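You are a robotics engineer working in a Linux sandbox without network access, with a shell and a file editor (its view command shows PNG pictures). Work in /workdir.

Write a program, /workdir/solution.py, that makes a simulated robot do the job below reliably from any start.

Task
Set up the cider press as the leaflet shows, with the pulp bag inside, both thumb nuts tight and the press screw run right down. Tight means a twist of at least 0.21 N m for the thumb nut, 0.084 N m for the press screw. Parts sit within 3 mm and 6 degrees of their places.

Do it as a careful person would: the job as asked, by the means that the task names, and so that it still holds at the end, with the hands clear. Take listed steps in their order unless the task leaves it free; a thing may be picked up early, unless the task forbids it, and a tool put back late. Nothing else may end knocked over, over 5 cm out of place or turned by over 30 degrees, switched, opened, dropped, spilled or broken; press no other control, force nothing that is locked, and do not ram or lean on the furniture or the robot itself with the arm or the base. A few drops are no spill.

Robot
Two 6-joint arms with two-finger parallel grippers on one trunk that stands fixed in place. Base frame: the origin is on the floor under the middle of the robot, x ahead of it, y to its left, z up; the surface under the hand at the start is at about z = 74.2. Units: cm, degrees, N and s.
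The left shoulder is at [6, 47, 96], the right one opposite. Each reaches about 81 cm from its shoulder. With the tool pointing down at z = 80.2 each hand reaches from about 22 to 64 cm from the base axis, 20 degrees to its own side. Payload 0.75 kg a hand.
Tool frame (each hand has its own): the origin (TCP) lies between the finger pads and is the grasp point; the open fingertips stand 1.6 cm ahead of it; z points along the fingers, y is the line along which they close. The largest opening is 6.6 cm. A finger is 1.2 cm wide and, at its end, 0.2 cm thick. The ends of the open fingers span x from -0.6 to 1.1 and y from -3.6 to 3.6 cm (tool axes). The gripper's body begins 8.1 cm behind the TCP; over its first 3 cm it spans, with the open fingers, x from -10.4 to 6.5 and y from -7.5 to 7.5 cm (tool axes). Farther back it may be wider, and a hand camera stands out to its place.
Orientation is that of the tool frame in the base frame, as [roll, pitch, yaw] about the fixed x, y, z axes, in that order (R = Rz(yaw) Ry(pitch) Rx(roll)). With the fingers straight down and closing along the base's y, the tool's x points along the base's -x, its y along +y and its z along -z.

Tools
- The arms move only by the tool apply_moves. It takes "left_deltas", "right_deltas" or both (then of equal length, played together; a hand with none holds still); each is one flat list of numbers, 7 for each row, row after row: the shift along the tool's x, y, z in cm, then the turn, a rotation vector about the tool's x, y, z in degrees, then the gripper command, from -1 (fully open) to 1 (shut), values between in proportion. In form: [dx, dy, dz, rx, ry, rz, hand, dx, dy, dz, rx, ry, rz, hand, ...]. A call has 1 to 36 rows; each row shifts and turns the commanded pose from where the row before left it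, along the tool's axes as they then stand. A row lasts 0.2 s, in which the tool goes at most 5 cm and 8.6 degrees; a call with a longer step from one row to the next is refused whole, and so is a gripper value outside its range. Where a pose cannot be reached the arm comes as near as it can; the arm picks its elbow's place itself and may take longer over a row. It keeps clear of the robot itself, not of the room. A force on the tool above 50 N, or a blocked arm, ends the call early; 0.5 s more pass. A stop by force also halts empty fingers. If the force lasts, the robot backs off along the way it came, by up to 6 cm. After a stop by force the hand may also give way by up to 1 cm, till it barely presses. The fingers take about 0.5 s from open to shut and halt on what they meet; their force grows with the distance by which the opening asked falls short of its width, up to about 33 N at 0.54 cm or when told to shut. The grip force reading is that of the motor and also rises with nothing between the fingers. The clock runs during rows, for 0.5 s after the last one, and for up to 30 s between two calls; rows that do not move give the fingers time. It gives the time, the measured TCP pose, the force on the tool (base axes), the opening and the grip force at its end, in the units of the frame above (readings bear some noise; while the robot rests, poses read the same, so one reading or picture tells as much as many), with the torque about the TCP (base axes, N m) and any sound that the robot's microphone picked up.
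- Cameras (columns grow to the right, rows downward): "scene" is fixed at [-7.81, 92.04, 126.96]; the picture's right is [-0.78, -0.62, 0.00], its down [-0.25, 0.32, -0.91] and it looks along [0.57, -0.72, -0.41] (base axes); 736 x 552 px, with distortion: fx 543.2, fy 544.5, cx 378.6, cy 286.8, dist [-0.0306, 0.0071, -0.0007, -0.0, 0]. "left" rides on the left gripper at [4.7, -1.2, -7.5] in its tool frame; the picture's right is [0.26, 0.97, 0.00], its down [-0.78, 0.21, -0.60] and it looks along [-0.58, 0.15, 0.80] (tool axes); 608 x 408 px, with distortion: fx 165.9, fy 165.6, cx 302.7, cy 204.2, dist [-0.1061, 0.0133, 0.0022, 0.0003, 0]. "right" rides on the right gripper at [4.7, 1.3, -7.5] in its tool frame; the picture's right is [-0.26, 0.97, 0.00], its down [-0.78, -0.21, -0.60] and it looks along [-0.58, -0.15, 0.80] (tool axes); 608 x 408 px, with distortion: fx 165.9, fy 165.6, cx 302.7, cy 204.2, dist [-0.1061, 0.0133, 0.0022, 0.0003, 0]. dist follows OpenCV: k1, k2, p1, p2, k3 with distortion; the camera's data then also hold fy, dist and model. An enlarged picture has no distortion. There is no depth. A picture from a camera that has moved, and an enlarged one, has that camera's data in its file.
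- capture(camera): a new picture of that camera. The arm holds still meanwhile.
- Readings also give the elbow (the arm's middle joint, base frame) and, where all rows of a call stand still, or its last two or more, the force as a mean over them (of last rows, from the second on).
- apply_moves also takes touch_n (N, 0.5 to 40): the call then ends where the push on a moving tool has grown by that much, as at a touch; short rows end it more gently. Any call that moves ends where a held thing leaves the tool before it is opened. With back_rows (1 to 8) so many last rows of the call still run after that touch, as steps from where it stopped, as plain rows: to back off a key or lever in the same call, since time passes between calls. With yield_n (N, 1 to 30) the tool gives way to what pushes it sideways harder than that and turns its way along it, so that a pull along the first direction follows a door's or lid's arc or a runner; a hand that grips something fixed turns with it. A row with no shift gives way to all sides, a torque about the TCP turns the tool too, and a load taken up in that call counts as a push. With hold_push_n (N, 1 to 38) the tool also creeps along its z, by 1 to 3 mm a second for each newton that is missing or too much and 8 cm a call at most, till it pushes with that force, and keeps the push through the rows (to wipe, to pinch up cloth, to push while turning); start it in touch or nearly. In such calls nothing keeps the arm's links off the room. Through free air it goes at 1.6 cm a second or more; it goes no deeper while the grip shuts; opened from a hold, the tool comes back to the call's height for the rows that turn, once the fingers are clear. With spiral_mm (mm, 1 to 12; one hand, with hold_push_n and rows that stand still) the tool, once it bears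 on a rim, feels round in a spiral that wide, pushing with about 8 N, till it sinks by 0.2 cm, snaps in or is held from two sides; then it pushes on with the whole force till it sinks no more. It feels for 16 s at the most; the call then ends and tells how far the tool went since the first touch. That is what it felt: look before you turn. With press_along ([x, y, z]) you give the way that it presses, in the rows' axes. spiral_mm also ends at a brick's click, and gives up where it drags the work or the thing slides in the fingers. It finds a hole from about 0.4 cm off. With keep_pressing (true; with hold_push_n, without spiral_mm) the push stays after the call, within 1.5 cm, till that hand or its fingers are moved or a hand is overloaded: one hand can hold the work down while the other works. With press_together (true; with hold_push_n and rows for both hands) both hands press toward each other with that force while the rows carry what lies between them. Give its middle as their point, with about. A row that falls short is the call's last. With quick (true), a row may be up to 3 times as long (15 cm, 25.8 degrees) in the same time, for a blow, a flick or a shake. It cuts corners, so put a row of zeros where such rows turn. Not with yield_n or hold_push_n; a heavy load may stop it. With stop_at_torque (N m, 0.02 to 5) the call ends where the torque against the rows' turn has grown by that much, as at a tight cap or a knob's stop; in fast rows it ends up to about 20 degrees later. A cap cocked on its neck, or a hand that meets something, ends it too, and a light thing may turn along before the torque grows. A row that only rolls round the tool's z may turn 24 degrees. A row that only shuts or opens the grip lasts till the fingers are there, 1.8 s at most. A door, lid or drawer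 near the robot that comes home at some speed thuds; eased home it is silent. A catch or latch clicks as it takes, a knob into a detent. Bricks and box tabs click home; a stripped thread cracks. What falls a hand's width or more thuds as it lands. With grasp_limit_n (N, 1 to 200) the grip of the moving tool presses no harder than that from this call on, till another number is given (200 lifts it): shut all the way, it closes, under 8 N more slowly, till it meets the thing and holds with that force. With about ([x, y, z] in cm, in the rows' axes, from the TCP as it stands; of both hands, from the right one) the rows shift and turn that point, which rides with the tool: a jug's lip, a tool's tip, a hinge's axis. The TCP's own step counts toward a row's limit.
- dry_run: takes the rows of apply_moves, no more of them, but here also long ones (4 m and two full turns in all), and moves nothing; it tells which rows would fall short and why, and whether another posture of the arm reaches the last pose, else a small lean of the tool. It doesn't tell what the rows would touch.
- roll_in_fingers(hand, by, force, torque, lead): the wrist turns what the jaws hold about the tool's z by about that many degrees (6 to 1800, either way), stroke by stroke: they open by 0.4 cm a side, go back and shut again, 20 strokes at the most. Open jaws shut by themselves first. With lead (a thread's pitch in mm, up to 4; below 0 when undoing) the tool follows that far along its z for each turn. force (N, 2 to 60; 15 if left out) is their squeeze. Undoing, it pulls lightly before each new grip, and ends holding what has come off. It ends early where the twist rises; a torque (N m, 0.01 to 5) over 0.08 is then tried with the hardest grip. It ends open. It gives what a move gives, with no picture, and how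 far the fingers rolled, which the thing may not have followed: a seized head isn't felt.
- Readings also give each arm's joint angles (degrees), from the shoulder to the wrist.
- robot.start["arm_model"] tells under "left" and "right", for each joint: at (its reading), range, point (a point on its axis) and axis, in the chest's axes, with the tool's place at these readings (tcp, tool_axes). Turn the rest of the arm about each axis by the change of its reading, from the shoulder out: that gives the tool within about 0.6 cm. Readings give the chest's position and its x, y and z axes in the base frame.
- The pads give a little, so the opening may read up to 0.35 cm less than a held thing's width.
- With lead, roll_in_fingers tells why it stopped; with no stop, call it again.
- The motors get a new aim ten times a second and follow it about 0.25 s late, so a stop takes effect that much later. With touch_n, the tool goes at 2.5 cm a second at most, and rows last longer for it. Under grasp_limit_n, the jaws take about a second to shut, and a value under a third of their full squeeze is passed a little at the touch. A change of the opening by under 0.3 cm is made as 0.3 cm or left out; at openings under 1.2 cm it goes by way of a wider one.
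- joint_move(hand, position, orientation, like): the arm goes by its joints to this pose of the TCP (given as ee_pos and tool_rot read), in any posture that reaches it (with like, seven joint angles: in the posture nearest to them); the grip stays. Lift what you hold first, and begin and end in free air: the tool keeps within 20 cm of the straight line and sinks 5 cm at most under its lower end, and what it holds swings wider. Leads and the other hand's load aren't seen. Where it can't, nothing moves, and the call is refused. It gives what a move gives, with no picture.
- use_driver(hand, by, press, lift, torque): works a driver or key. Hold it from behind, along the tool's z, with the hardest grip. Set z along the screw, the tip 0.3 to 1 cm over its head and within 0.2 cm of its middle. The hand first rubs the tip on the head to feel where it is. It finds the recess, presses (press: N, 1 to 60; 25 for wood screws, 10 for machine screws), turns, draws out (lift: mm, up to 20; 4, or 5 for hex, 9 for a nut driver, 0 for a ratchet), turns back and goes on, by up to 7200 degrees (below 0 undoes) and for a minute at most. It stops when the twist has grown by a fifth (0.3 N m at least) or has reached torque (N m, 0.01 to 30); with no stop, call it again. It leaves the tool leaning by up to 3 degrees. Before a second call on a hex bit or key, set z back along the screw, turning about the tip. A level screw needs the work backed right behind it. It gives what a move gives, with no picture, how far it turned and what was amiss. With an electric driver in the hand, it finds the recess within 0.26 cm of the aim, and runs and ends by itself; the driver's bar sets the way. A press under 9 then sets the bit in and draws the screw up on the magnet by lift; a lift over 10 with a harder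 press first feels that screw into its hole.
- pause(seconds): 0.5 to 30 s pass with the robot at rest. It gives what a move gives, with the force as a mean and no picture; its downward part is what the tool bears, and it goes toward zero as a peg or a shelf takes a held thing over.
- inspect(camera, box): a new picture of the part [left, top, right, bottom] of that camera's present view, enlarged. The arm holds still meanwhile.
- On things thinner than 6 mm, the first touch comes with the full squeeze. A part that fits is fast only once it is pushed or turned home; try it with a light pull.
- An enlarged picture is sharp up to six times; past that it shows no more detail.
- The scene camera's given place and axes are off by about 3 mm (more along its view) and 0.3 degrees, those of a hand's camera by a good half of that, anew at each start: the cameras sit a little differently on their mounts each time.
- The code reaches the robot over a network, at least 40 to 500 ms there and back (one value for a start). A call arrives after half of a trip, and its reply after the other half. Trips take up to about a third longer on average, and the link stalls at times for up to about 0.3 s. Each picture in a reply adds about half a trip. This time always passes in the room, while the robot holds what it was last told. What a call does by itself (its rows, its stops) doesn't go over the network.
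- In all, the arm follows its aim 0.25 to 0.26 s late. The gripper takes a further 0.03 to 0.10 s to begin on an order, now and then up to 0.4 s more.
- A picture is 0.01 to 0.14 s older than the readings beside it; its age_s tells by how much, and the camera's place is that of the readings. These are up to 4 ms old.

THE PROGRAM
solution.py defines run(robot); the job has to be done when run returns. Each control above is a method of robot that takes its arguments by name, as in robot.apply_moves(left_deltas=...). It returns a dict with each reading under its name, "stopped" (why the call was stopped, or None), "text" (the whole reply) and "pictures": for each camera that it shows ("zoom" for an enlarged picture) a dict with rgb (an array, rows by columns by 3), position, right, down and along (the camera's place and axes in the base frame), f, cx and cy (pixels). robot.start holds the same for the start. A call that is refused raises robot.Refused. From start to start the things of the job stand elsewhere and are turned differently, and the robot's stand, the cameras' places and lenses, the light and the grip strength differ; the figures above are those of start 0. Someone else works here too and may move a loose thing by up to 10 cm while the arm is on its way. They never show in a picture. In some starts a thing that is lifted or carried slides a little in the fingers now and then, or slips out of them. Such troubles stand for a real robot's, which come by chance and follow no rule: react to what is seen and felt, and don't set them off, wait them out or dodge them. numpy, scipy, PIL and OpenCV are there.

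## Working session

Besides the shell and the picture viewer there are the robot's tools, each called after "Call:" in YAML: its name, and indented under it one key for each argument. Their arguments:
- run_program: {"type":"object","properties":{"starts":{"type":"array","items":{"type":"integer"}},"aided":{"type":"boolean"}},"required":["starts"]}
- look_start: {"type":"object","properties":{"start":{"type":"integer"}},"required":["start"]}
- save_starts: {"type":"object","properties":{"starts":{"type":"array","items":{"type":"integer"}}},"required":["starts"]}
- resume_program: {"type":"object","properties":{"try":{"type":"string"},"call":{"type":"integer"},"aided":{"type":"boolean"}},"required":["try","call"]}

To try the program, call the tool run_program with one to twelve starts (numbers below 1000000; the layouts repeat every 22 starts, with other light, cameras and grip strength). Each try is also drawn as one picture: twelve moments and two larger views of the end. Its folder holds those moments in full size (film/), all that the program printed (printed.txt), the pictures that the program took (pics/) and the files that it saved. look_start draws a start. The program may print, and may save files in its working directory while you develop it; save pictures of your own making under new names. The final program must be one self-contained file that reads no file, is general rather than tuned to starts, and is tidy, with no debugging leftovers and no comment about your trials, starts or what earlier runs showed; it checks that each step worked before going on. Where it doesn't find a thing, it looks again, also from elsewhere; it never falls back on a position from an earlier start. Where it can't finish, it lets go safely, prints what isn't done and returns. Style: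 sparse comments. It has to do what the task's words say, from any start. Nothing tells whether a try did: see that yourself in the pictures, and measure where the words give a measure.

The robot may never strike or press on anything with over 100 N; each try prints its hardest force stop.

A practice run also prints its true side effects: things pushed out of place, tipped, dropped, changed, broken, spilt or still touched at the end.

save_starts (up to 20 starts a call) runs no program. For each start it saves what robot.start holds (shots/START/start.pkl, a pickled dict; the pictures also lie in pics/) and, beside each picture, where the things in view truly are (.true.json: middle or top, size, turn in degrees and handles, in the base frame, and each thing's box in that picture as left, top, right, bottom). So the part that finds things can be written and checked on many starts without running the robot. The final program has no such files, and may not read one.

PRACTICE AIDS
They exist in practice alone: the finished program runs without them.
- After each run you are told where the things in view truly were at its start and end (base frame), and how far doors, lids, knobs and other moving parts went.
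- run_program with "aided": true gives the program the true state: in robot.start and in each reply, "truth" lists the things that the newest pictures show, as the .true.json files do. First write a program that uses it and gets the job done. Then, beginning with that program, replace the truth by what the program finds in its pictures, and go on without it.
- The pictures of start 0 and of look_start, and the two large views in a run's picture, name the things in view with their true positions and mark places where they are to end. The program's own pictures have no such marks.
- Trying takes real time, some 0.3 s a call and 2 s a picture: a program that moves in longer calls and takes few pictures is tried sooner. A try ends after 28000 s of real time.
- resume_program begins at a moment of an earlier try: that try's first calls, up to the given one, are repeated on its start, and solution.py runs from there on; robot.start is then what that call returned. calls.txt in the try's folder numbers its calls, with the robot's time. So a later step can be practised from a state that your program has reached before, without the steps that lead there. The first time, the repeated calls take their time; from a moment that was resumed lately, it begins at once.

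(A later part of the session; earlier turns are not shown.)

```bash
cd /workdir; sed -n 380,700p src/i_hands.py
```

```text
                break
            sigma = spread * np.r_[2, 2, 2, 0.3, 1, 1, 0]
            draws = [(pinch, np.clip(RANDOM.normal(u, sigma), -1, 1)) for _, _, pinch, u in found[:8] * 10]
        log("improvised", arm.side, [round(float(f[0]), 1) for f in found[:5]], len(found))
        return [grip for score, grip, _, _ in found if score > max(min(found[0][0] - 2, -6), -12)]

    def meeting(self, part):
        """Where both hands have room to hold the part that is in the right one, its like turn and the left's grip."""
        left, right = self.left, self.right
        holds = [(min(self.apart(inv(part.local() @ like), grip.pose(self.scale)) - 2, 0), like, grip)
                 for grip in GRIPS[part.name] for like in part.likes()]
        edge, choices, best = self.inland(), [], (-30, None)
        for room, like, grip in sorted((hold for hold in holds if hold[0] > -1.7), key=lambda hold: -hold[0])[:4]:
            H, G = inv(part.local() @ like), grip.pose(self.scale)
            for lean, x, y, way in product((0, 15, 30, 50, 70, 90), (25, 30, 35), (-3, 3), (75, 100)):
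                R = rz(way) @ turn([0, lean, 0]) @ rz(-heading(H[:3, 2]))
                T = frame(R, [x, y, self.table + 30] - R @ G[:3, 3])
                spare = min(room, left.spare(T @ G @ shift(z=-6)) - 4, right.spare(T @ H @ shift(z=-7)))
                swing = angle(part.pose()[:3, :3] @ like[:3, 2], T[:3, 2])
                choices.append((10 * spare - swing / 30 + 0.2 * min(edge[cells(T[:3, 3])] - 12, 0), T, like, grip, H, G))
        for merit, T, like, grip, H, G in sorted(choices, key=lambda choice: -choice[0]):
            if merit > best[0]:
                merit += self.merit(right, T @ H, [left]) + self.merit(left, T @ G, [right, part])
                best = max(best, (merit, (T, like, grip)), key=lambda choice: choice[0])
        if best[1] is None:
            raise Trouble(f"the {part.name} cannot be handed over")
        return best[1]

    def hand_over(self, part):
        """The right hand holds the part at a place between the arms, and the left grips it there unless it has slid."""
        left, right = self.left, self.right
        place, like, grip = self.meeting(part)
        part.relabel(like)
        G, left.grip = grip.pose(self.scale), 1 - grip.opening(self.scale) / 3.3
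        self.park(left, 16 if part.name in ("stave", "screw") else 35)
        self.travel(right, place @ inv(part.local()))
        self.travel(left, part.pose() @ G @ shift(z=-5.5))
        part.doubt(IN_HAND * 1.7)
        for back in (2.6, 0):
            if self.check_hold(left, part) > 10:
                left.glide(left.within(left.pose() @ shift(z=-3)))
                return
            T = part.pose() @ G @ shift(z=-back)
            self.close_in(left, T, tolerance=0.3 if back else 0.12, way=UP if T[2, 2] < -0.8 else -T[:3, 2])
        self.attach(left, part, grip)
        right.fingers(right.held + 2.2)
        right.glide(right.pose() @ shift(z=-7))
        self.travel(right, max((moved(right.pose(), [0, -10, z]) for z in (0, 4, 8)), key=lambda T: min(self.clearance(right, T), 3)))

    def places(self, part, lie, user, reach, barred):
        """Turns and shifts that take the part, lying thus, to free places within this much of the user's reach."""
        others = np.concatenate([p.body() for p in self.belief.known if p is not part] + self.shunned[-2:])
        room = np.minimum(np.minimum(distances(others) - 2.2, barred - 2.5), self.inland() - 2) - 2 * (not part.resting(lie))
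        grid, away, choices, found = np.mgrid[24:70, -55:65, 0:1].reshape(3, -1).T, distances(part.body()), [], []
        spare = np.array([user.stretch(p + (self.table + 3) * UP) for p in grid])
        for a in range(0, 360, 360 if lie[2, 2] ** 2 > 0.999 and not part.period else 30):
            T = frame(rz(heading(part.pose()[:3, 0]) + a))
            T = moved(T, -flat(part.body(T @ lie).mean(0)))
            under = cells(grid[:, None] + part.body(T @ lie))
            least = room[under].min(1)
            cost = away[under].max(1) - 3 * np.minimum(least, 2.5) - 1.2 * np.minimum(spare, 4)
            good = (least >= 0) & (spare > 1 - reach) & (spare < 30)
            choices += [(c, a % 180 if lie[2, 2] > 0.999 else a, p, T) for c, p in zip(cost[good], grid[good])]
        for _, a, p, T in sorted(choices, key=lambda choice: choice[0]):
            if len(found) < 40 and all(a != b or norm(p - q) > 2.5 + len(found) // 20 * 4 for b, q in found):
                found.append((a, p))
                yield moved(T, p)

    def steepest(self, part, rest, grip):
        """The pose of the hand, as near to straight down as can be, that has this grip on the resting part."""
        return min((rest @ like @ grip.hold(self.scale) for like in part.likes()), key=lambda E: E[2, 2])

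    def ways_down(self, part, rest, movers, most):
        """Poses from which the part comes to this rest, with who can hold it so: the rest itself, then tipped ones."""
        yield rest, {arm: [grip for grip in grips if self.steepest(part, rest, grip)[2, 2] < -0.34] for arm, grips in movers.items()}
        ways = []
        for arm, grips in movers.items():
            for grip, tilt in product(grips, (63, 50)):
                E = self.steepest(part, rest, grip)
                tip = max(angle(E[:3, 2], -UP) - tilt, 0)
                R = frame(turn(tip * unit(np.cross(UP, E[:3, 2]))))
                low = part.body(R @ rest)[:, 2].min()
                drop = max(low - at(R @ E, arm.shape(grip.width * self.scale + 0.8))[:, 2].min() + 0.1, 0)
                if 0 < tip + 15 * drop < most:
                    ways.append((tip + 15 * drop + 5 * grip.cant / 15, (arm, tilt), moved(R @ rest, (drop - low) * UP), {arm: [grip]}))
        ways.sort(key=lambda way: way[0])
        for k, (_, kind, lie, able) in enumerate(ways):
            if all(kind != way[1] for way in ways[:k]):
                yield lie, able

    def spot_for(self, part, user, wanted, barred=np.inf, movers=None, most=0):
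        """An arm and its grips to lay the part on a free place from which the user takes it by a wanted grip, and that place."""
        movers = movers or {arm: self.usable(arm, part) for arm in (user, self.other(user))}
        for rest in part.rests()[:None if most else 1]:
            takes = [grip for grip in wanted if (self.steepest(part, rest, grip) @ grip.lean)[2, 2] < -0.4]
            for lie, able in self.ways_down(part, rest, movers, most) if takes else ():
                reach = max(angle(self.steepest(part, rest, grip)[:3, 2], -UP) for grip in takes) / 4
                for T in self.places(part, lie, user, reach, barred) if any(able.values()) else ():
                    goal = moved(T, self.table * UP)
                    for arm, grips in able.items():
                        if (any(self.rate_held(arm, part, goal @ lie, grip) > -4.5 for grip in grips)
                                and any(self.rate(user, part, goal @ rest, grip) > -4.5 for grip in takes)):
                            return arm, part, T @ lie, grips
        return None

    def better_spot(self, part, movers):
        """A move that brings the part nearer to the left hand's grip on it, or at least into the open."""
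        aims = [(self.left, GRIPS[part.name], 45), (self.right, self.passing(part), 45)]
        aims += [(arm, self.handles(part), most) for most in (45, 100) for arm in self.belief.arms[::-1 if part is self.screw else 1]]
        for user, wanted, most in aims if any(movers.values()) else ():
            move = self.spot_for(part, user, wanted, movers=movers, most=most)
            if move:
                return move
        return None

    def shift_part(self, arm, part, spot, grips):
        self.park(self.other(arm))
        if part.parent is not arm:
            self.pick(arm, part, self.plan_grip(arm, part, grips, moved(spot, self.table * UP))[1])
        self.set_down(arm, part, spot)

    def pusher(self, part, way):
        """The better arm and its pose, a little too high, with the shut fingers squarely behind the part; or None."""
        middle = part.body().mean(0)
        line = flat(middle) + min(part.body()[:, 2].min() + 1.5, middle[2]) * UP - np.outer(np.arange(16, 0, -0.1), way)
        tip = next((p for p in line if part.distance([p]) < 1.1), line[0])
        poses = [downward(tip + 0.4 * UP, tilt, heading(way) + a) @ shift(-0.2, 0, -1.65)
                 for tilt in (0, 25, 45) for a in (90, 270, 0, 180) if part.distance([tip + 0.6 * way]) < 0.62]
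        choices = [(self.merit(arm, T, self.belief.arms, 0) - T[2, 2], arm, T) for arm in self.belief.arms for T in poses]
        merit, *choice = max(choices, key=lambda choice: choice[0], default=[-np.inf])
        return choice if merit > -6 else None

    def plan_push(self, part):
        """An arm, its pose behind the part and the shortest free slide that brings the part to where a hand can grip it."""
        body, others, grips = part.body() + 0.3 * UP, [p for p in self.belief.known if p is not part], self.handles(part)
        along, wedged = heading(np.linalg.eigh(np.cov(body.T))[1][:, -1]), min(0, *(p.distance(body) for p in others))
        ways = [(way, *start) for way in map(bearing, along + np.arange(0, 360, 15)) if (start := self.pusher(part, way))]
        edge, middle = self.inland(), body.mean(0)
        for k in range(1, 21):
            ways = [(way, arm, T) for way, arm, T in ways if edge[cells(middle + k * way)] >= min(4, edge[cells(middle)])
                    and min(p.distance(body + k * way) for p in others) > wedged - 0.25
                    and self.merit(arm, moved(T, (k + 1) * way), [part, *self.belief.arms], 0) > -8]
            for way, arm, T in ways if k % 2 == 0 else ():
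                if any(self.rate(arm, part, moved(part.pose(), k * way + 0.2 * UP), grip) > -5 for grip in grips):
                    return arm, moved(T, -0.35 * UP), (k + 1.3) * way
        return None

    def push(self, part):
        """Slides a part out of a tight place with the shut fingers; tells whether there was a way."""
        plan, self.misses = part.parent is None and self.plan_push(part), 0
        log("push", part.name, plan and plan[2])
        if plan:
            arm, T, slide = plan
            self.park(self.other(arm))
            arm.fingers(0)
            self.travel(arm, arm.within(moved(T, 4 * UP)))
            self.close_in(arm, moved(T, 2 * UP), tolerance=0.2)
            self.close_in(arm, T, (0, 0, 1.65), 0.12)
            arm.glide(moved(T, slide), 0.5, free=False, touch_n=18)
            part.put(None, moved(part.local(), slide), ANYHOW)
            part.known = False
            arm.glide(arm.within(moved(arm.pose(), 5 * UP - unit(slide))), 1.5)
        return bool(plan)

    def fetch(self, part, goal, rise=3.0):
        """Gets the part into the left hand: at once, from the right hand, or after laying it in a better place."""
        left, right, wanted = self.left, self.right, GRIPS[part.name]
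        for _ in range(8):
            if not part.known:
                self.find_again(part)
            if part.parent is left:
                return
            if part.parent is right:
                self.hand_over(part)
                continue
            arm, (merit, grip) = left, self.plan_grip(left, part, wanted, goal, rise)
            passing = self.passing(part) if merit < -5.5 else []
            other = self.plan_grip(right, part, passing)
            if other[0] > merit:
                arm, (merit, grip) = right, other
            if merit < -5.5 and self.misses > 1 and self.push(part):
                continue
            move = merit < -5.5 and (self.better_spot(part, {a: self.usable(a, part) for a in (left, right)})
                                     or self.better_spot(part, {a: self.improvised(a, part) for a in (left, right)}))
            log("fetch", part.name, arm.side, merit, bool(move))
            if move:
                self.shift_part(*move)
            elif merit > -12:
                self.park(self.other(arm), 16 if arm is right and part.point()[1] < -12 else 35)
                self.pick(arm, part, grip)
            elif not self.push(part):
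                break
        raise Trouble(f"no hand can get at the {part.name}")

    def towed(self, hitch, way):
        """The base's poses, centimetre by centimetre, while its ring is drawn along a line at this bearing."""
        front, back = (flat(self.base.point(*r * bearing(hitch))) for r in (RING, -RING))
        for _ in range(36):
            along = unit(front - back) * RING * self.scale
            yield frame(rz(heading(along) - hitch), front - along + self.table * UP)
            front, back = front + bearing(way), front - 2 * along

    def ring_hold(self, T, hitch, flip, tilt):
        """The left hand on the ring of a base at T, leaning as far as its reach demands."""
        tip = at(T, (RING * bearing(hitch) + 3.0 * UP) * self.scale)
        for lean in range(0, 36, 2):
            R = turn(lean * bearing(heading(tip - self.left.shoulder) - 90)) @ T[:3, :3]
            E = frame(R, tip) @ downward((0, 0, 0), tilt, hitch + flip) @ shift(z=-1.65)
            if self.left.spare(moved(E, 3 * UP)) > 6:
                break
        return E

    def tows(self, lack):
        """Ways to draw the base until nothing lacks, the cheapest first, with the parts that must make way."""
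        costs = {self.plate: 1.5, self.hoop: 2, self.beam: 2, self.bag: 2, **dict.fromkeys(self.nuts, 1)}
        things = [p for p in self.aboard(None) if p is not self.base]
        home, now, found = heading(self.left.shoulder - self.base.point()), distances(self.base.body()), []
        for hitch in (-126, -90, -54, 54, 90, 126):
            facing = heading(self.base.pose()[:3, 0]) + hitch
            for way in facing + np.arange(-50, 51, 10) if abs(wrap(facing - home)) < 75 else ():
                track = list(self.towed(hitch, way))
                end = next((k for k, T in enumerate(track) if lack(T) < -0.8), None)
                if not end:
                    continue
                swept = np.concatenate([self.base.body(T) for T in track[1:end + 1]])
                lane = distances(swept)
                blockers = [p for p in things if lane[cells(p.body())].min() < min(2.2, now[cells(p.body())].min())]
                cost = end / 15 + abs(way - facing) / 40 + 0.3 * max(15 - self.inland()[cells(track[end][:3, 3])], 0)
                if self.top[cells(swept[swept[:, 2] < self.table + 1])].mean() > 0.995 and all(p in costs for p in blockers):
                    found += [(cost + sum(costs[p] for p in moving), hitch, track[:end + 1], moving, swept)
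                              for moving in (blockers, blockers + [self.bag])[:1 + (self.bag in set(things) - set(blockers))]]
        return sorted(found, key=lambda tow: tow[0])

    def plan_tow(self, lack, tilts):
        left, base = self.left, self.base
        aboard = [base, self.right] + self.aboard(base)
        for _, hitch, track, blockers, swept in self.tows(lack):
            choices = []
            for hold in product([hitch], (-90, 90), tilts):
                poses = [self.ring_hold(T, *hold) for T in track[::3] + track[-1:]]
                own = min(base.distance(at(E, BODY_CLOUD), T) for E, T in zip(poses, track[::3] + track[-1:]))
                choices.append((min(self.merit(left, E, aboard + blockers, 3.2) for E in poses) + 20 * min(own - 1.2, 0),
                                hold, np.concatenate([at(E, BODY_CLOUD) for E in poses])))
            merit, hold, hand = max(choices, key=lambda choice: choice[0])
            if merit < -5:
                continue
            moves, places = [], {part: part.start for part in blockers}
            for part in sorted(blockers, key=lambda p: -np.ptp(p.points[:, :2])):
                barred = np.r_[swept, hand[hand[:, 2] < part.body()[:, 2].max() + 2.5], right_of(0)]
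                move = self.spot_for(part, left, GRIPS[part.name], distances(barred))
                if move is None:
                    break
                moves.append(move)
                part.start = move[2]
            for part, start in places.items():
                part.start = start
            if len(moves) == len(blockers):
                return hold, track, moves
        return None

    def draw(self, hold, track):
        """Draws the base along the track by its ring, with the force that it turns out to need; heaving lessens that."""
        left, base = self.left, self.base
        poses = [self.ring_hold(T, *hold) for T in track]
        way, pull, press, done = unit(flat(gap(poses[0], poses[-1]))), 18.0, 4.0, 0
        for end in (*range(1, len(poses) - 1, 2), len(poses) - 1):
            force = pull * way - (press - self.heave + 0.5 * pull * np.tan(angle(poses[end][:3, 2], -UP) * RAD)) * UP
            stopped = left.follow([left.pulling(E, force) for E in poses[done:end + 1]], free=False)
            lag, rise = gap(left.pose(), poses[end])[:3] @ np.c_[way, -UP]
            log("towed", end, pull, lag, left.force, left.opening, gap(left.pose(), poses[end])[2:], self.heave)
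            self.heave = np.clip(self.heave + 0.5 * (55 if stopped else norm(flat(left.force))) - 17, 0, 24)
            pull, press, done = np.clip(pull + 12 * lag, 0, 42), np.clip(press + 8 * rise, 0, 16), end
            if stopped or lag > 3:
                break
        base.put(None, moved(track[done], -self.table * UP), [1.5, 1.5, 0.1, 0.2, 0.2, 5])
        left.relax()
        return track[:done + 1]

    def tow(self, lack):
        """Draws the base toward the left arm until lack(its pose) is gone."""
        left, base = self.left, self.base
        for _ in range(12):
            plans = (self.plan_tow(lambda T: lack(T) - share * lack(base.pose()), tilts)
                     for tilts in ((0,), (-15, 15)) for share in (0, 0.6))
            plan = lack(base.pose()) > 0.5 and next(filter(None, plans), None)
            if not plan:
                break
            hold, track, moves = plan
            log("tow", hold, len(track), track[-1][:3, 3], [(m[0].side, m[1].name, m[2][:2, 3]) for m in moves])
            for move in moves:
                self.shift_part(*move)
            self.park(self.right)
            left.fingers(3.2)
            self.travel(left, self.viewpoint(left, base))
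            self.sight(left, base)
            if norm(base.point() - track[0][:3, 3]) > 1.5:
                continue
            self.travel(left, moved(self.ring_hold(base.pose(), *hold), 3.5 * UP))
            self.sight(left, base)
            self.close_in(left, moved(self.ring_hold(base.pose(), *hold), 2.3 * UP), tolerance=0.2)
            self.close_in(left, self.ring_hold(base.pose(), *hold), tolerance=0.25)
            left.fingers(0)
            log("rim", left.opening)
            track = self.draw(hold, track)
            left.fingers(3.2)
            left.glide(left.within(moved(left.pose(), 4 * UP)), 1.5)
            left.glide(left.within(moved(left.pose(), 15 * UP)))
            self.travel(left, self.viewpoint(left, base))
            hitch = base.sized(shift(*RING * bearing(hold[0])))
            guesses = [gap(track[-1], T @ hitch @ frame(rz(a)) @ inv(hitch)) for T in track[::-3] for a in about(24, 8)]
            self.belief.best_fit(left, left.picture(np.r_[base.body(), base.body(track[0])], 10), [base], base.slot, guesses)
            if not self.confirm(left, base, frame(rz(heading(base.pose()[:3, 0])), flat(base.point()))):
                self.find_again(base)
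            log("base at", base.point(), heading(base.pose()[:3, 0]), heading(track[-1][:3, 0]), lack(base.pose()))
        if lack(base.pose()) > 2:
            raise Trouble("the base does not come within reach")
```

```bash
cd /workdir; cat src/a_geom.py src/e_belief.py
```

```text
"""Sets up the cider press.

Models of the parts are fitted to the hand cameras' pictures, which also calibrates the arms. The left hand draws
the base within reach and fits the parts in the leaflet's order; the right hand passes it what lies on its side.
Each step is checked, and begun again after a mishap."""
from itertools import product

import cv2
import numpy as np
from scipy.cluster.vq import kmeans2, vq
from scipy.linalg import block_diag, eigvalsh
from scipy.spatial import ConvexHull
from scipy.spatial.transform import Rotation

UP = np.array([0.0, 0.0, 1.0])
RAD = np.pi / 180
RANDOM = np.random.default_rng(0)


class Trouble(Exception):
    pass


class Dropped(Trouble):
    pass


class Unseen(Trouble):
    pass


# ---------------------------------------------------------------- geometry (cm, degrees)

def norm(v):
    return float(np.linalg.norm(v))


def unit(v):
    v = np.asarray(v, float)
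    return v / max(norm(v), 1e-12)


def flat(v):
    return np.array([v[0], v[1], 0.0])


def turn(v):
    return cv2.Rodrigues(np.asarray(v, float) * RAD)[0]


def turn_of(R):
    return Rotation.from_matrix(R).as_rotvec() / RAD


def rz(a):
    return turn([0, 0, a])


def heading(v):
    return float(np.arctan2(v[1], v[0]) / RAD)


def bearing(a):
    return np.array([np.cos(a * RAD), np.sin(a * RAD), 0.0])


def wrap(a, period=360):
    return (a + period / 2) % period - period / 2


def angle(a, b):
    return float(np.arccos(np.clip(unit(a) @ unit(b), -1, 1)) / RAD)


def frame(R=None, p=(0, 0, 0)):
    T = np.eye(4)
    if R is not None:
        T[:3, :3] = R
    T[:3, 3] = p
    return T


def shift(x=0.0, y=0.0, z=0.0):
    return frame(None, (x, y, z))


def moved(T, d):
    return frame(T[:3, :3], T[:3, 3] + d)


def inv(T):
    return frame(T[:3, :3].T, -T[:3, :3].T @ T[:3, 3])


def at(T, P):
    return np.asarray(P, float) @ T[:3, :3].T + T[:3, 3]


def nudge(T, d):
    return frame(turn(d[3:]) @ T[:3, :3], T[:3, 3] + d[:3])


def gap(A, B):
    return np.r_[B[:3, 3] - A[:3, 3], turn_of(B[:3, :3] @ A[:3, :3].T)]


def upright(R):
    u, _, vt = np.linalg.svd(R)
    return u @ vt


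# ---------------------------------------------------------------- what is known

def twists(R, p):
    """Twists about the origin for shifts along the columns of R and turns about them through p."""
    return np.block([[R, np.cross(p, R.T).T * RAD], [np.zeros((3, 3)), R]])


class Belief:
    """A Kalman filter over the arms' errors, the table's height, the kit's scale and the parts' poses."""

    def __init__(self, table):
        self.x, self.P = np.array([table, 1.0]), np.diag([0.8, 0.04]) ** 2
        self.parts, self.arms = [], []

    table = property(lambda self: self.x[0])
    scale = property(lambda self: self.x[1])
    known = property(lambda self: [part for part in self.parts if part.known and getattr(part.parent, "known", True)])

    def grow(self, sigma):
        slot = slice(len(self.x), len(self.x) + len(sigma))
        self.x, self.P = np.pad(self.x, (0, len(sigma))), np.pad(self.P, (0, len(sigma)))
        self.fade(slot, 0, sigma)
        return slot

    def fade(self, slot, keep, sigma):
        self.x[slot] *= keep
        self.P[slot] *= keep
        self.P[:, slot] *= keep
        self.P[slot, slot] += np.diag(np.square(sigma)) * (1 - keep ** 2)

    def placed(self, arm):
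        others = [other for other in self.arms if other is not arm]
        return ([(part.solids, part.pose(), self.scale) for part in self.known]
                + [(arm.jaws() + BODY[:1], arm.pose(), 1)] + [(other.jaws() + BODY, other.pose(), 1) for other in others])

    def trace(self, arm, view, parts):
        view.T = arm.camera()
        placed = self.placed(arm)
        traces = {part: Trace(view, placed, self.known.index(part)) for part in parts}
        return {part: trace for part, trace in traces.items() if len(trace) >= 8}

    def slopes(self, arm, part, trace):
        """The trace's pixels, their slopes in a shift, a turn and the scale, and those seven's in the state."""
        T = part.pose()
        P = at(T, trace.p * self.scale)
        uv, J = trace.view.slopes(P)
        middle = P.mean(0)
        spin = np.cross((P - middle)[:, None], J) * RAD
        growth = J @ (P - T[:3, 3])[:, :, None] / self.scale
        G = twists(np.eye(3), -middle) @ (part.twist() - arm.camera_twist())
        return uv, np.concatenate([J, spin, growth], 2), np.r_[G, np.eye(1, len(self.x), 1)]

    def solve(self, prior, terms):
        G = np.concatenate([G for G, _, _ in terms])
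        H = block_diag(*[H for _, H, _ in terms])
        b = np.concatenate([b for _, _, b in terms])
        gain = self.P @ G.T @ np.linalg.inv(np.eye(len(G)) + H @ G @ self.P @ G.T)
        self.x = prior + gain @ (b + H @ G @ (self.x - prior))
        return self.P - gain @ H @ G @ self.P

    def align(self, arm, traces, prior):
        """Shifts each part bodily onto its edges; gives the pixels that its points may still be off."""
        terms, left = [], 1.0
        for part, trace in traces.items():
            _, J, G = self.slopes(arm, part, trace)
            C, mean = G @ self.P @ G.T, J.mean(0)
            rest = np.sqrt(np.einsum("nij,jk,nik->", J - mean, C, J - mean) / len(J) / 2)
            found = trace.best_shift(mean @ C @ mean.T, int(np.clip(0.7 * rest, 1, 6)))
            terms.append((G, mean.T @ mean, mean.T @ found))
            left = max(left, rest)
        self.solve(prior, terms)
        return min(left, 8)

    def term(self, arm, part, trace, sigma):
        uv, J, G = self.slopes(arm, part, trace)
        miss, merit = trace.misses(uv, sigma)
        A = np.einsum("ni,nij->nj", trace.normal, J)
        _, line, count = np.unique(trace.line, return_inverse=True, return_counts=True)
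        noise = 0.3 ** 2 + (0.012 * trace.view.f[0] / trace.far) ** 2
        weight = merit / noise / (1 + count[line] / 4)
        H, b = A.T @ (A * weight[:, None]), A.T @ (miss * weight)
        sight = unit(at(part.pose(), trace.p.mean(0)) - trace.view.T[:3, 3])
        floor = block_diag(0.02 ** 2 * np.eye(3) + 0.12 ** 2 * np.outer(sight, sight), 0.25 ** 2 * np.eye(3), 0.002 ** 2)
        limit = np.linalg.inv(np.eye(7) + H @ floor)
        return G, limit @ H, limit @ b

    def observe(self, arm, view, parts, needed=0.4):
        """Fits the parts to the picture; gives for each the share of its edges that were found."""
        prior, shares = self.x.copy(), dict.fromkeys(parts, 0.0)
        traces = self.trace(arm, view, parts)
        if not traces:
            return shares
        fine = 0.7 + 0.025 * view.f[0] / min(trace.far.mean() for trace in traces.values())
        rough = max(self.align(arm, traces, prior), 1.5 * fine)
        for sigmas in ([rough] * 2 + [np.sqrt(rough * fine)] * 3, [1.3 * fine] * 2 + [fine] * 2):
            traces = self.trace(arm, view, parts)
            for trace in traces.values():
                trace.search(int(2.5 * sigmas[0]) + 2)
            for sigma in sigmas if traces else ():
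                view.T = arm.camera()
                P = self.solve(prior, [self.term(arm, part, trace, sigma) for part, trace in traces.items()])
        view.T = arm.camera()
        for part, trace in traces.items():
            shares[part] = trace.share(view.project(at(part.pose(), trace.p * self.scale)), fine)
        found = [part for part in traces if shares[part] >= needed]
        if found and len(found) == len(traces):
            self.P = (P + P.T) / 2
            return shares
        self.x = prior
        return {**shares, **self.observe(arm, view, found, needed)}

    def closeness(self, arm, view, part):
        """How exactly the part's outline lies on edges."""
        for trace in self.trace(arm, view, [part]).values():
            trace.search(6)
            return trace.misses(trace.uv, 1.2)[1].mean()
        return 0.0

    def best_fit(self, arm, view, parts, slot, guesses, enough=0.85):
        """Fits the parts from several changes to the slot, or to its last angle, and keeps the best fit of the first."""
        x, P = self.x, self.P
        best = (0, dict.fromkeys(parts, 0.0), x, P)
        for guess in guesses:
            self.x, self.P = x.copy(), P.copy()
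            self.x[slot][-np.size(guess):] += guess
            shares = self.observe(arm, view, parts)
            rating = shares[parts[0]] + 3 * self.closeness(arm, view, parts[0]) if shares[parts[0]] >= 0.4 else 0
            if rating > best[0] or not np.any(guess):
                best = (rating, shares, self.x, self.P)
            if best[1][parts[0]] > enough:
                break
        _, shares, self.x, self.P = best
        return shares


class Part:
    """A thing whose pose is held against its parent: a hand, another part or, for None, the table."""

    def __init__(self, belief, name, solids, level=0.0, period=0, two_ended=False, heavy=False):
        self.belief, self.name, self.solids = belief, name, solids
        self.level, self.period, self.two_ended, self.heavy = level, period, two_ended, heavy
        self.points = cloud(solids)
        self.slot = belief.grow(np.zeros(6))
        self.parent, self.start, self.known = None, np.eye(4), False
        belief.parts.append(self)

    def put(self, parent, T, sigma):
        self.parent, self.start, self.known = parent, T, True
        self.belief.fade(self.slot, 0, np.zeros(6))
        self.doubt(sigma)

    def doubt(self, sigma):
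        """Widens the pose's spread; in a hand, the part turns about the fingers."""
        A = twists(np.eye(3), -self.start[:3, 3] * (self.parent in self.belief.arms))
        self.belief.P[self.slot, self.slot] += A @ np.diag(np.square(sigma)) @ A.T

    def rests(self):
        return [self.sized(rest) for rest in RESTS.get(self.name, [np.eye(4)])]

    def resting(self, T):
        return any(np.allclose(T[2], rest[2], atol=0.01) for rest in self.rests())

    def likes(self, step=0):
        """Turns that leave the part looking the same, or turns about its axis by this step."""
        ends = [np.eye(4)] + [self.sized(lying(180, height=self.level))] * self.two_ended
        return [end @ frame(rz(a)) for end in ends for a in range(0, 360, step or self.period or 20)]

    def relabel(self, like):
        self.start = self.local() @ like
        self.belief.x[self.slot] = 0

    def local(self):
        return nudge(self.start, self.belief.x[self.slot])

    def ground(self):
        return shift(z=self.belief.table) if self.parent is None else self.parent.pose()

    def pose(self):
        return self.ground() @ self.local()

    def twist(self):
        if self.parent is None:
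            J = np.zeros((6, len(self.belief.x)))
            J[2, 0] = 1
        else:
            J = self.parent.twist()
        J[:, self.slot] = twists(self.ground()[:3, :3], self.pose()[:3, 3])
        return J

    def sized(self, T):
        return frame(T[:3, :3], T[:3, 3] * self.belief.scale)

    def point(self, x=0.0, y=0.0, z=0.0):
        return at(self.pose(), np.array([x, y, z]) * self.belief.scale)

    def body(self, T=None):
        return at(self.pose() if T is None else T, self.points * self.belief.scale)

    def distance(self, P, T=None):
        local = at(inv(self.pose() if T is None else T), P) / self.belief.scale
        box = np.maximum(local - self.points.max(0), self.points.min(0) - local).max(1)
        near = local[box < 5]
        return self.belief.scale * (min(solid.distance(near).min() for solid in self.solids) if len(near) else box.min())
```

```bash
cd /workdir; cat src/f_arm.py; cat dev/m_b.py dev/m_r.py tmp/m_h.py dev/resume.txt; cat dev/ed.py
```

```text
# ---------------------------------------------------------------- arms

class Arm:
    """Joints, as read: waist, shoulder, elbow, forearm, wrist, roll. Poses are true ones, as far as known."""

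    OFFSETS = [1.0, 0.7, 0.8, 2.5, 2.5, 5.0]
    FLEX = [0.04, 0.08, 0.08, 0.12, 0.16, 0.2]
    MOUNT = [0.17] * 3 + [0.2] * 3
    FOOT = [0.35] * 3 + [0.4, 0.4, 0]
    PLAY = np.array([0.2, 0.75, 0.45, 0.15, 0.25, 0.18])
    SAG = np.array([0, -0.45, 0.05, 0, 0, 0])
    GIVE = np.array([0.6, 0.12, 0.24, 0.6, 0.47, 0])

    def __init__(self, robot, belief, side):
        self.robot, self.belief, self.side = robot, belief, side
        model = robot.start["arm_model"][side]
        self.limits = np.delete(model["range"], 2, 0) + np.outer([2, 0, 2, 2, 2, 2], [1, -1])
        shoulder, elbow, wrist = (np.array(model["point"][k]) for k in (1, 3, 5))
        self.shoulder = shoulder + robot.start["chest position"]
        self.links = norm(elbow - shoulder), norm(wrist - elbow), norm(model["tcp"] - wrist)
        self.bend = model["at"][3] - angle(elbow - shoulder, wrist - elbow)
        self.offsets, self.flex, self.mount, self.foot = map(belief.grow, (self.OFFSETS, self.FLEX, self.MOUNT, self.FOOT))
        self.play = self.PLAY
        self.read(robot.start)
        self.command, self.way, self.grip, self.held, self.ahead = self.q + self.SAG, np.zeros(6), -1.0, 0.0, 0.0
        self.wide = View(robot.start["pictures"][side])
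        self.lens = inv(self.fk(self.q)) @ self.wide.T
        self.senses = np.sign((np.delete(model["axis"], 2, 0) * self.chain(self.q)[2]).sum(1))
        belief.arms.append(self)

    def chain(self, q):
        upper = rz(q[0]) @ turn([0, q[1] + self.bend, 0])
        fore = upper @ turn([0, q[2] - self.bend, 0]) @ rz(q[3])
        R = fore @ turn([0, q[4], 0]) @ rz(q[5])
        elbow = self.shoulder + self.links[0] * upper[:, 2]
        wrist = elbow + self.links[1] * fore[:, 2]
        return (frame(R, wrist + self.links[2] * R[:, 2]), np.array([self.shoulder] * 2 + [elbow] + [wrist] * 3),
                np.array([UP, upper[:, 1], upper[:, 1], fore[:, 2], fore[:, 1], R[:, 2]]))

    def fk(self, q):
        return self.chain(q)[0]

    def ik(self, T, flipped):
        a, b, c = self.links
        w = T[:3, 3] - c * T[:3, 2] - self.shoulder
        fold = np.arccos(np.clip((w @ w - a * a - b * b) / (2 * a * b), -1, 1))
        lean = angle(w, UP) - np.arctan2(b * np.sin(fold), a + b * np.cos(fold)) / RAD
        R = (rz(heading(w)) @ turn([0, lean + fold / RAD, 0])).T @ T[:3, :3]
        sign = -1 if flipped else 1
        return np.array([heading(w), lean - self.bend, fold / RAD + self.bend,
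                         heading(sign * R[:, 2]), sign * angle(R[:, 2], UP), heading(sign * R[2] * [-1, 1, 0])])

    def error(self):
        return self.belief.x[self.offsets] + self.belief.x[self.flex]

    def seat(self):
        return nudge(shift(*self.shoulder), self.belief.x[self.foot]) @ shift(*-self.shoulder)

    def joints_for(self, T, like=None):
        """Joint angles in the posture of like, as far as the joints go, or else in the posture that leaves more room."""
        def solution(flipped):
            return wrap(self.ik(inv(self.seat()) @ T, flipped) - self.error())

        if like is not None:
            return np.clip(like + wrap(solution(like[4] < 0) - like), *(self.limits + [0.5, -0.5]).T)
        return max(map(solution, (False, True)), key=lambda q: min(self.room(q) - 10 * (q[4] < 0), 20) + 6 * (q[4] * self.q[4] > 0))

    def room(self, q, wrist=12):
        """Degrees to spare before a joint's end, the straight elbow or the straight wrist."""
        return min((q - self.limits[:, 0]).min(), (self.limits[:, 1] - q).min(), q[2] - self.bend - 16, abs(q[4]) - wrist)

    def pose(self, q=None):
        return self.seat() @ self.fk((self.q if q is None else q) + self.error())

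    def twist(self):
        _, points, hinges = self.chain(self.q + self.error())
        J = np.zeros((6, len(self.belief.x)))
        J[:, self.offsets] = J[:, self.flex] = np.c_[np.cross(points, hinges) * RAD, hinges].T
        J[:, self.foot] = twists(np.eye(3), self.shoulder)
        return J

    def camera(self):
        return self.pose() @ nudge(self.lens, self.belief.x[self.mount])

    def camera_twist(self):
        J = self.twist()
        J[:, self.mount] = twists(self.pose()[:3, :3], self.camera()[:3, 3])
        return J

    def read(self, reply):
        side = self.side
        R = Rotation.from_euler("xyz", reply[side + "_tool_rot"], degrees=True).as_matrix()
        self.q = self.ik(frame(R, reply[side + "_ee_pos"]), reply[side + "_joint angles"][5] < 0)
        self.opening, self.force = reply[side + "_opening"], np.array(reply[side + "_wrist_force"])
        self.torque = -float(R[:, 2] @ reply[side + "_moment"])

    def call(self, control, **arguments):
        before = self.q
        reply = getattr(self.robot, control)(**arguments)
        for arm in self.belief.arms:
            arm.read(reply)
        self.belief.fade(self.flex, 0.99 * np.exp(-norm(self.q - before) / 60), self.FLEX)
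        if reply["stopped"] or "out of reach" in reply["text"]:
            reply["stopped"] = reply["stopped"] or "out of reach"
            self.lose_command()
        for arm in self.belief.arms:
            for part in arm.load():
                if arm.grip > 0.99 and arm.opening < 0.6 * arm.held:
                    part.put(None, shift(z=-self.belief.table) @ part.pose(), np.zeros(6))
                    part.known = False
                    raise Dropped(f"the {part.name} slipped from the {arm.side} hand")
        return reply

    def picture(self, points=None, margin=0.0):
        """A picture, enlarged around the points if there are any."""
        if points is None:
            shot = self.robot.capture(camera=self.side)["pictures"][self.side]
        else:
            self.wide.T = self.camera()
            uv, size = self.wide.project(points), self.wide.size
            low, high = np.clip(uv.min(0) - margin, 0, size), np.clip(uv.max(0) + margin, 0, size)
            half = size / 2 * np.clip(((high - low) / size).max(), 0.17, 1)
            middle = np.clip((low + high) / 2, half, size - half)
            box = [int(v) for v in np.r_[middle - half, middle + half]]
            shot = self.robot.inspect(camera=self.side, box=box)["pictures"]["zoom"]
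        view = View(shot)
        self.q = self.ik(view.T @ inv(self.lens), self.q[4] < 0)
        view.T = self.camera()
        return view

    def rows(self, command):
        A, B = self.fk(self.command), self.fk(command)
        step = inv(A) @ B
        n = int(max(norm(step[:3, 3]) / 4.8, norm(turn_of(step[:3, :3])) / 8.3)) + 1
        if n > 1:
            return [v for c in np.linspace(self.command, command, n + 1)[1:] for v in self.rows(c)]
        self.command = command
        return [float(v) for v in (*step[:3, 3], *turn_of(step[:3, :3]), self.grip)]

    def follow(self, path, free=True, **options):
        """Runs through joint angles, each command leading by the joint's friction."""
        for k in range(1, len(path)):
            if path[k][4] * path[0][4] < 0:
                return self.follow(path[:k]) or self.flip(path[k]) or self.follow(path[k:])
        rows, held, first = [], self.q.copy(), self.way.copy()
        for q in path:
            moves = np.abs(q - held) > np.where((q - held) * self.way > 0, 0, 0.06)
            way = np.where(moves, np.sign(q - held), self.way)
            turns = way != self.way
            if (self.play * turns).max() > 0.3 and norm(q - held) < 2:
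                rows += self.rows(np.where(turns, held + self.SAG + 0.8 * way * self.play, self.command))
            self.way, held = way, np.where(moves, q, held)
            rows += self.rows(np.where(moves, q + self.SAG + way * self.play, self.command))
        start, reply = self.q, None
        for k in range(0, len(rows), 7 * 36):
            reply = self.call("apply_moves", **{self.side + "_deltas": rows[k:k + 7 * 36]}, **options)
            if reply["stopped"]:
                return reply["stopped"]
        if free:
            travel = np.abs(self.q - start)
            over = np.clip((self.q - held) * self.way, -0.3, 0.3) * (first * self.way < 0) * (travel < 8)
            self.play = np.clip(self.play - 0.05 * over, 0.6 * self.PLAY, 1.7 * self.PLAY)
            lead = np.clip(self.command - self.q - self.SAG, -self.play, self.play)
            lead = np.where((self.q - start) * self.way > 0.3, self.way * self.play, lead)
            self.command = self.command + np.minimum(0.6 + travel / 20, 1) * (self.q + self.SAG + lead - self.command)
        return None

    def flip(self, q):
        """Bends the wrist the other way; rows cannot lead it through its straight position."""
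        T, self.command = self.fk(q + self.SAG), q + self.SAG
        return self.call("joint_move", hand=self.side, position=T[:3, 3].tolist(), like=np.insert(q * self.senses, 2, 0).tolist(),
                         orientation=Rotation.from_matrix(T[:3, :3]).as_euler("xyz", degrees=True).tolist())["stopped"]

    def lose_command(self):
        self.command, self.way = self.q + self.SAG, np.zeros(6)

    def relax(self):
        """Stops pressing on whatever the hand touches."""
        self.way = np.zeros(6)
        self.call("apply_moves", **{self.side + "_deltas": self.rows(self.q + self.SAG)})

    def eased(self, length):
        """Shares of a way that takes this many rows at full speed, with a soft start and end."""
        length *= 1 + 1.5 * any(part.heavy for part in self.load())
        n = int(np.ceil(length + min(2.5 * np.sqrt(length), 2.5)))
        speed = np.minimum(np.minimum(np.arange(1, n + 1) / 2, np.arange(n, 0, -1) / 3.5), 1)
        return np.cumsum(speed) / speed.sum()

    def line(self, T, speed=3.0, start=None):
        start = self.q if start is None else start
        A = self.pose(start)
        d = gap(A, T)
        return [self.joints_for(nudge(A, t * d), start) for t in self.eased(max(norm(d[:3]), norm(d[3:]) / 2, 1e-3) / speed)]

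    def arc(self, q, start=None):
        start = self.q if start is None else start
        if start[4] * q[4] < 0:
            a, b = (start + np.clip((abs(start[4]) + side) / abs(q[4] - start[4]), 0, 1) * (q - start) for side in (-9, 9))
            return self.arc(a, start) + [b] + self.arc(q, b)
        poses = [self.fk(start + t * (q - start)) for t in np.linspace(0, 1, 6)]
        steps = np.array([gap(A, B) for A, B in zip(poses, poses[1:])])
        length = 5 * max(np.linalg.norm(steps[:, :3], axis=1).max() / 4, np.linalg.norm(steps[:, 3:], axis=1).max() / 7.5)
        return [start + t * (q - start) for t in self.eased(max(length, 1e-3))]

    def glide(self, T, speed=3.0, **options):
        path = self.line(T, speed)
        if np.abs(np.diff([self.q] + path, axis=0)).max() > 60:
            raise Trouble(f"the {self.side} wrist cannot follow")
        return self.follow(path, **options)

    def pulling(self, T, force):
        """The joint angles to ask for so that the hand stands at T while it exerts this force."""
        q = self.joints_for(T)
        tool, points, hinges = self.chain(q)
        return q + self.GIVE * (np.cross(tool[:3, 3] - points, force) * hinges).sum(1) / 100

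    def off(self, T):
        d = gap(self.pose(), T)
        return norm(d[:3]) + 0.1 * norm(d[3:])

    def fingers(self, opening, squeeze=200):
        self.grip = float(np.clip(1 - opening / 3.3, -1, 1))
        self.call("apply_moves", **{self.side + "_deltas": [0] * 6 + [self.grip]}, grasp_limit_n=squeeze)

    def roll(self, to, step=23.5, **options):
        """Turns the last joint alone; tells whether it was stopped."""
        by = to - self.command[5]
        n = int(abs(by) / step) + 1
        self.command, self.way[5] = np.r_[self.command[:5], to], np.sign(by)
        rows = [0, 0, 0, 0, 0, float(by / n), self.grip] * n
        return bool(self.call("apply_moves", **{self.side + "_deltas": rows}, **options)["stopped"])

    def spare(self, T):
        return self.room(self.joints_for(T))

    def strain(self, T):
        """A cost for holding a heavy load with the wrist far out."""
        return 0.4 * max(norm(flat(at(T, [0, 0, -self.links[2]]) - self.shoulder)) - 34, 0)

    def stretch(self, point):
        """Centimetres to spare with the hand straight down at this point."""
        return 0.962 * sum(self.links[:2]) - norm(point + self.links[2] * UP - self.shoulder)

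    def within(self, T):
        """The pose, drawn toward the shoulder as far as it takes to reach it."""
        inward = unit(flat(self.shoulder - T[:3, 3]))
        for _ in range(25):
            if self.joints_for(T)[2] - self.bend > 20:
                break
            T = moved(T, inward)
        return T

    def aimed(self, point, tilt, swerve=0.0, roll=0.0):
        """The hand's axes for pointing down at a point, tilted away from the shoulder."""
        return rz(heading(point - self.shoulder) + swerve) @ turn([0, 180 - tilt, 0]) @ rz(swerve + roll)

    def lookout(self, point, distance, tilt=0.0, swerve=0.0, roll=0.0):
        """A pose within reach from which the camera sees the point along the fingers."""
        for more in range(0, 50, 5):
            R = self.aimed(point, tilt + more, swerve, roll)
            T = frame(R, point - distance * R[:, 2] - R @ self.lens[:3, 3])
            if self.spare(T) > 5:
                break
        return self.within(T)

    def load(self):
        return [part for part in self.belief.known if part.parent is self]

    def jaws(self):
        return finger_solids(self.opening + 0.14 * (self.grip > 0.99))

    def shape(self, opening=None):
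        """Points of the hand and, unless an opening is given, of what it holds; in its own frame."""
        spread = [0, (self.opening if opening is None else opening) / 2, 0]
        return np.concatenate([FINGER_CLOUD + spread, (FINGER_CLOUD + spread) * [1, -1, 1], BODY_CLOUD]
                              + [part.body(part.local()) for part in self.load() if opening is None])

    def forearm(self, T):
        """Points of the forearm, with the wrist's motor on its side, for the hand at T."""
        _, points, hinges = self.chain(self.joints_for(T) + self.error())
        return points[3] + FOREARM_CLOUD @ [np.cross(hinges[4], hinges[3]), hinges[4], hinges[3]]

    def distance(self, P):
        T, points, hinges = self.chain(self.q + self.error())
        P = at(inv(self.seat()), P)
        along = np.clip((P - points[2]) @ hinges[3], 0, self.links[1])
        forearm = np.linalg.norm(P - points[2] - along[:, None] * hinges[3], axis=1).min() - 4
        local = at(inv(T), P)
        return min(forearm, *(solid.distance(local).min() for solid in self.jaws() + BODY))
N=int(os.getcwd().split('start')[-1].split('_')[0]) if 'start' in os.getcwd() else -1
TRIES=8
TRIES=6
def run(robot):
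    r0=robot; robot=Rec(robot); J=load('/workdir/runs/035_start127/cp_0530_s9.pkl',robot)
    def go(rows): return robot.apply_moves(left_deltas=rows)
    def show(tag):
        T=r0.capture(camera='scene')['truth']; b=[t for t in T if 'base' in t['name']][0]; c=np.array(b['centre'])+0.79*J.scale*bearing(b['yaw']+90)
        log('TRUE',tag,[(np.round(t['centre']-c*[1,1,0],2).tolist(),t['tilt']) for t in T if 'hoop' in t['name']],[(min(t['tilt'],180-t['tilt']),round(norm(flat(t['centre']-c))-RING*J.scale,1),round(t['centre'][2]-82.4,1)) for t in T if 'stave' in t['name'] and min(t['tilt'],180-t['tilt'])>0],J.left.opening)
    for k in range(6): go([0,0,0.3,0,0,0,1]*2)
    for k in range(3): go([0,0,-0.6,0,0,0,1]*2)
    go([0,0,0,0,0,0,0.25]); r=go([0,0,-1,0,0,0,0.25]*4)
    for a in J.belief.arms: a.read(r)
    J.left.call('apply_moves',left_deltas=[0,0,-1,0,0,0,0.25]*3,touch_n=0.5); J.left.lose_command(); J.right.lose_command()
    J.left.grip=0.25; show('start')
    f=Arm.fingers
    def fingers(s,*a): show('before'); f(s,*a); show('fingers%s'%(a,))
    Arm.fingers=fingers
    J.hoop.put(J.base,J.base.sized(shift(z=BASKET_TOP-HOOP_HEIGHT)),SEATED)
    try: J.settle(J.hoop,shift(z=BASKET_TOP-HOOP_HEIGHT),circle(5.6,12,HOOP_HEIGHT))
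    except Trouble as e: print(e)
    show('end')
/workdir/runs/032_start95/cp_0746_plate.pkl beam
/workdir/runs/032_start105/cp_0899_nut1.pkl screw
/workdir/runs/032_start90/cp_0983_nut1.pkl screw
/workdir/runs/032_start96/cp_1076_nut1.pkl screw
def sub(f,*pairs):
    f='/workdir/src/'+f+'.py' if '/' not in f else f
    s=open(f).read()
    for a,b in pairs:
        assert s.count(a)==1,(f,s.count(a),a)
        s=s.replace(a,b)
    open(f,'w').write(s)
def span(f,a,b,new):
    f='/workdir/src/'+f+'.py' if '/' not in f else f
    s=open(f).read();i=s.index(a);j=s.index(b,i+1) if b else len(s)
    open(f,'w').write(s[:i]+new+s[j:])
```

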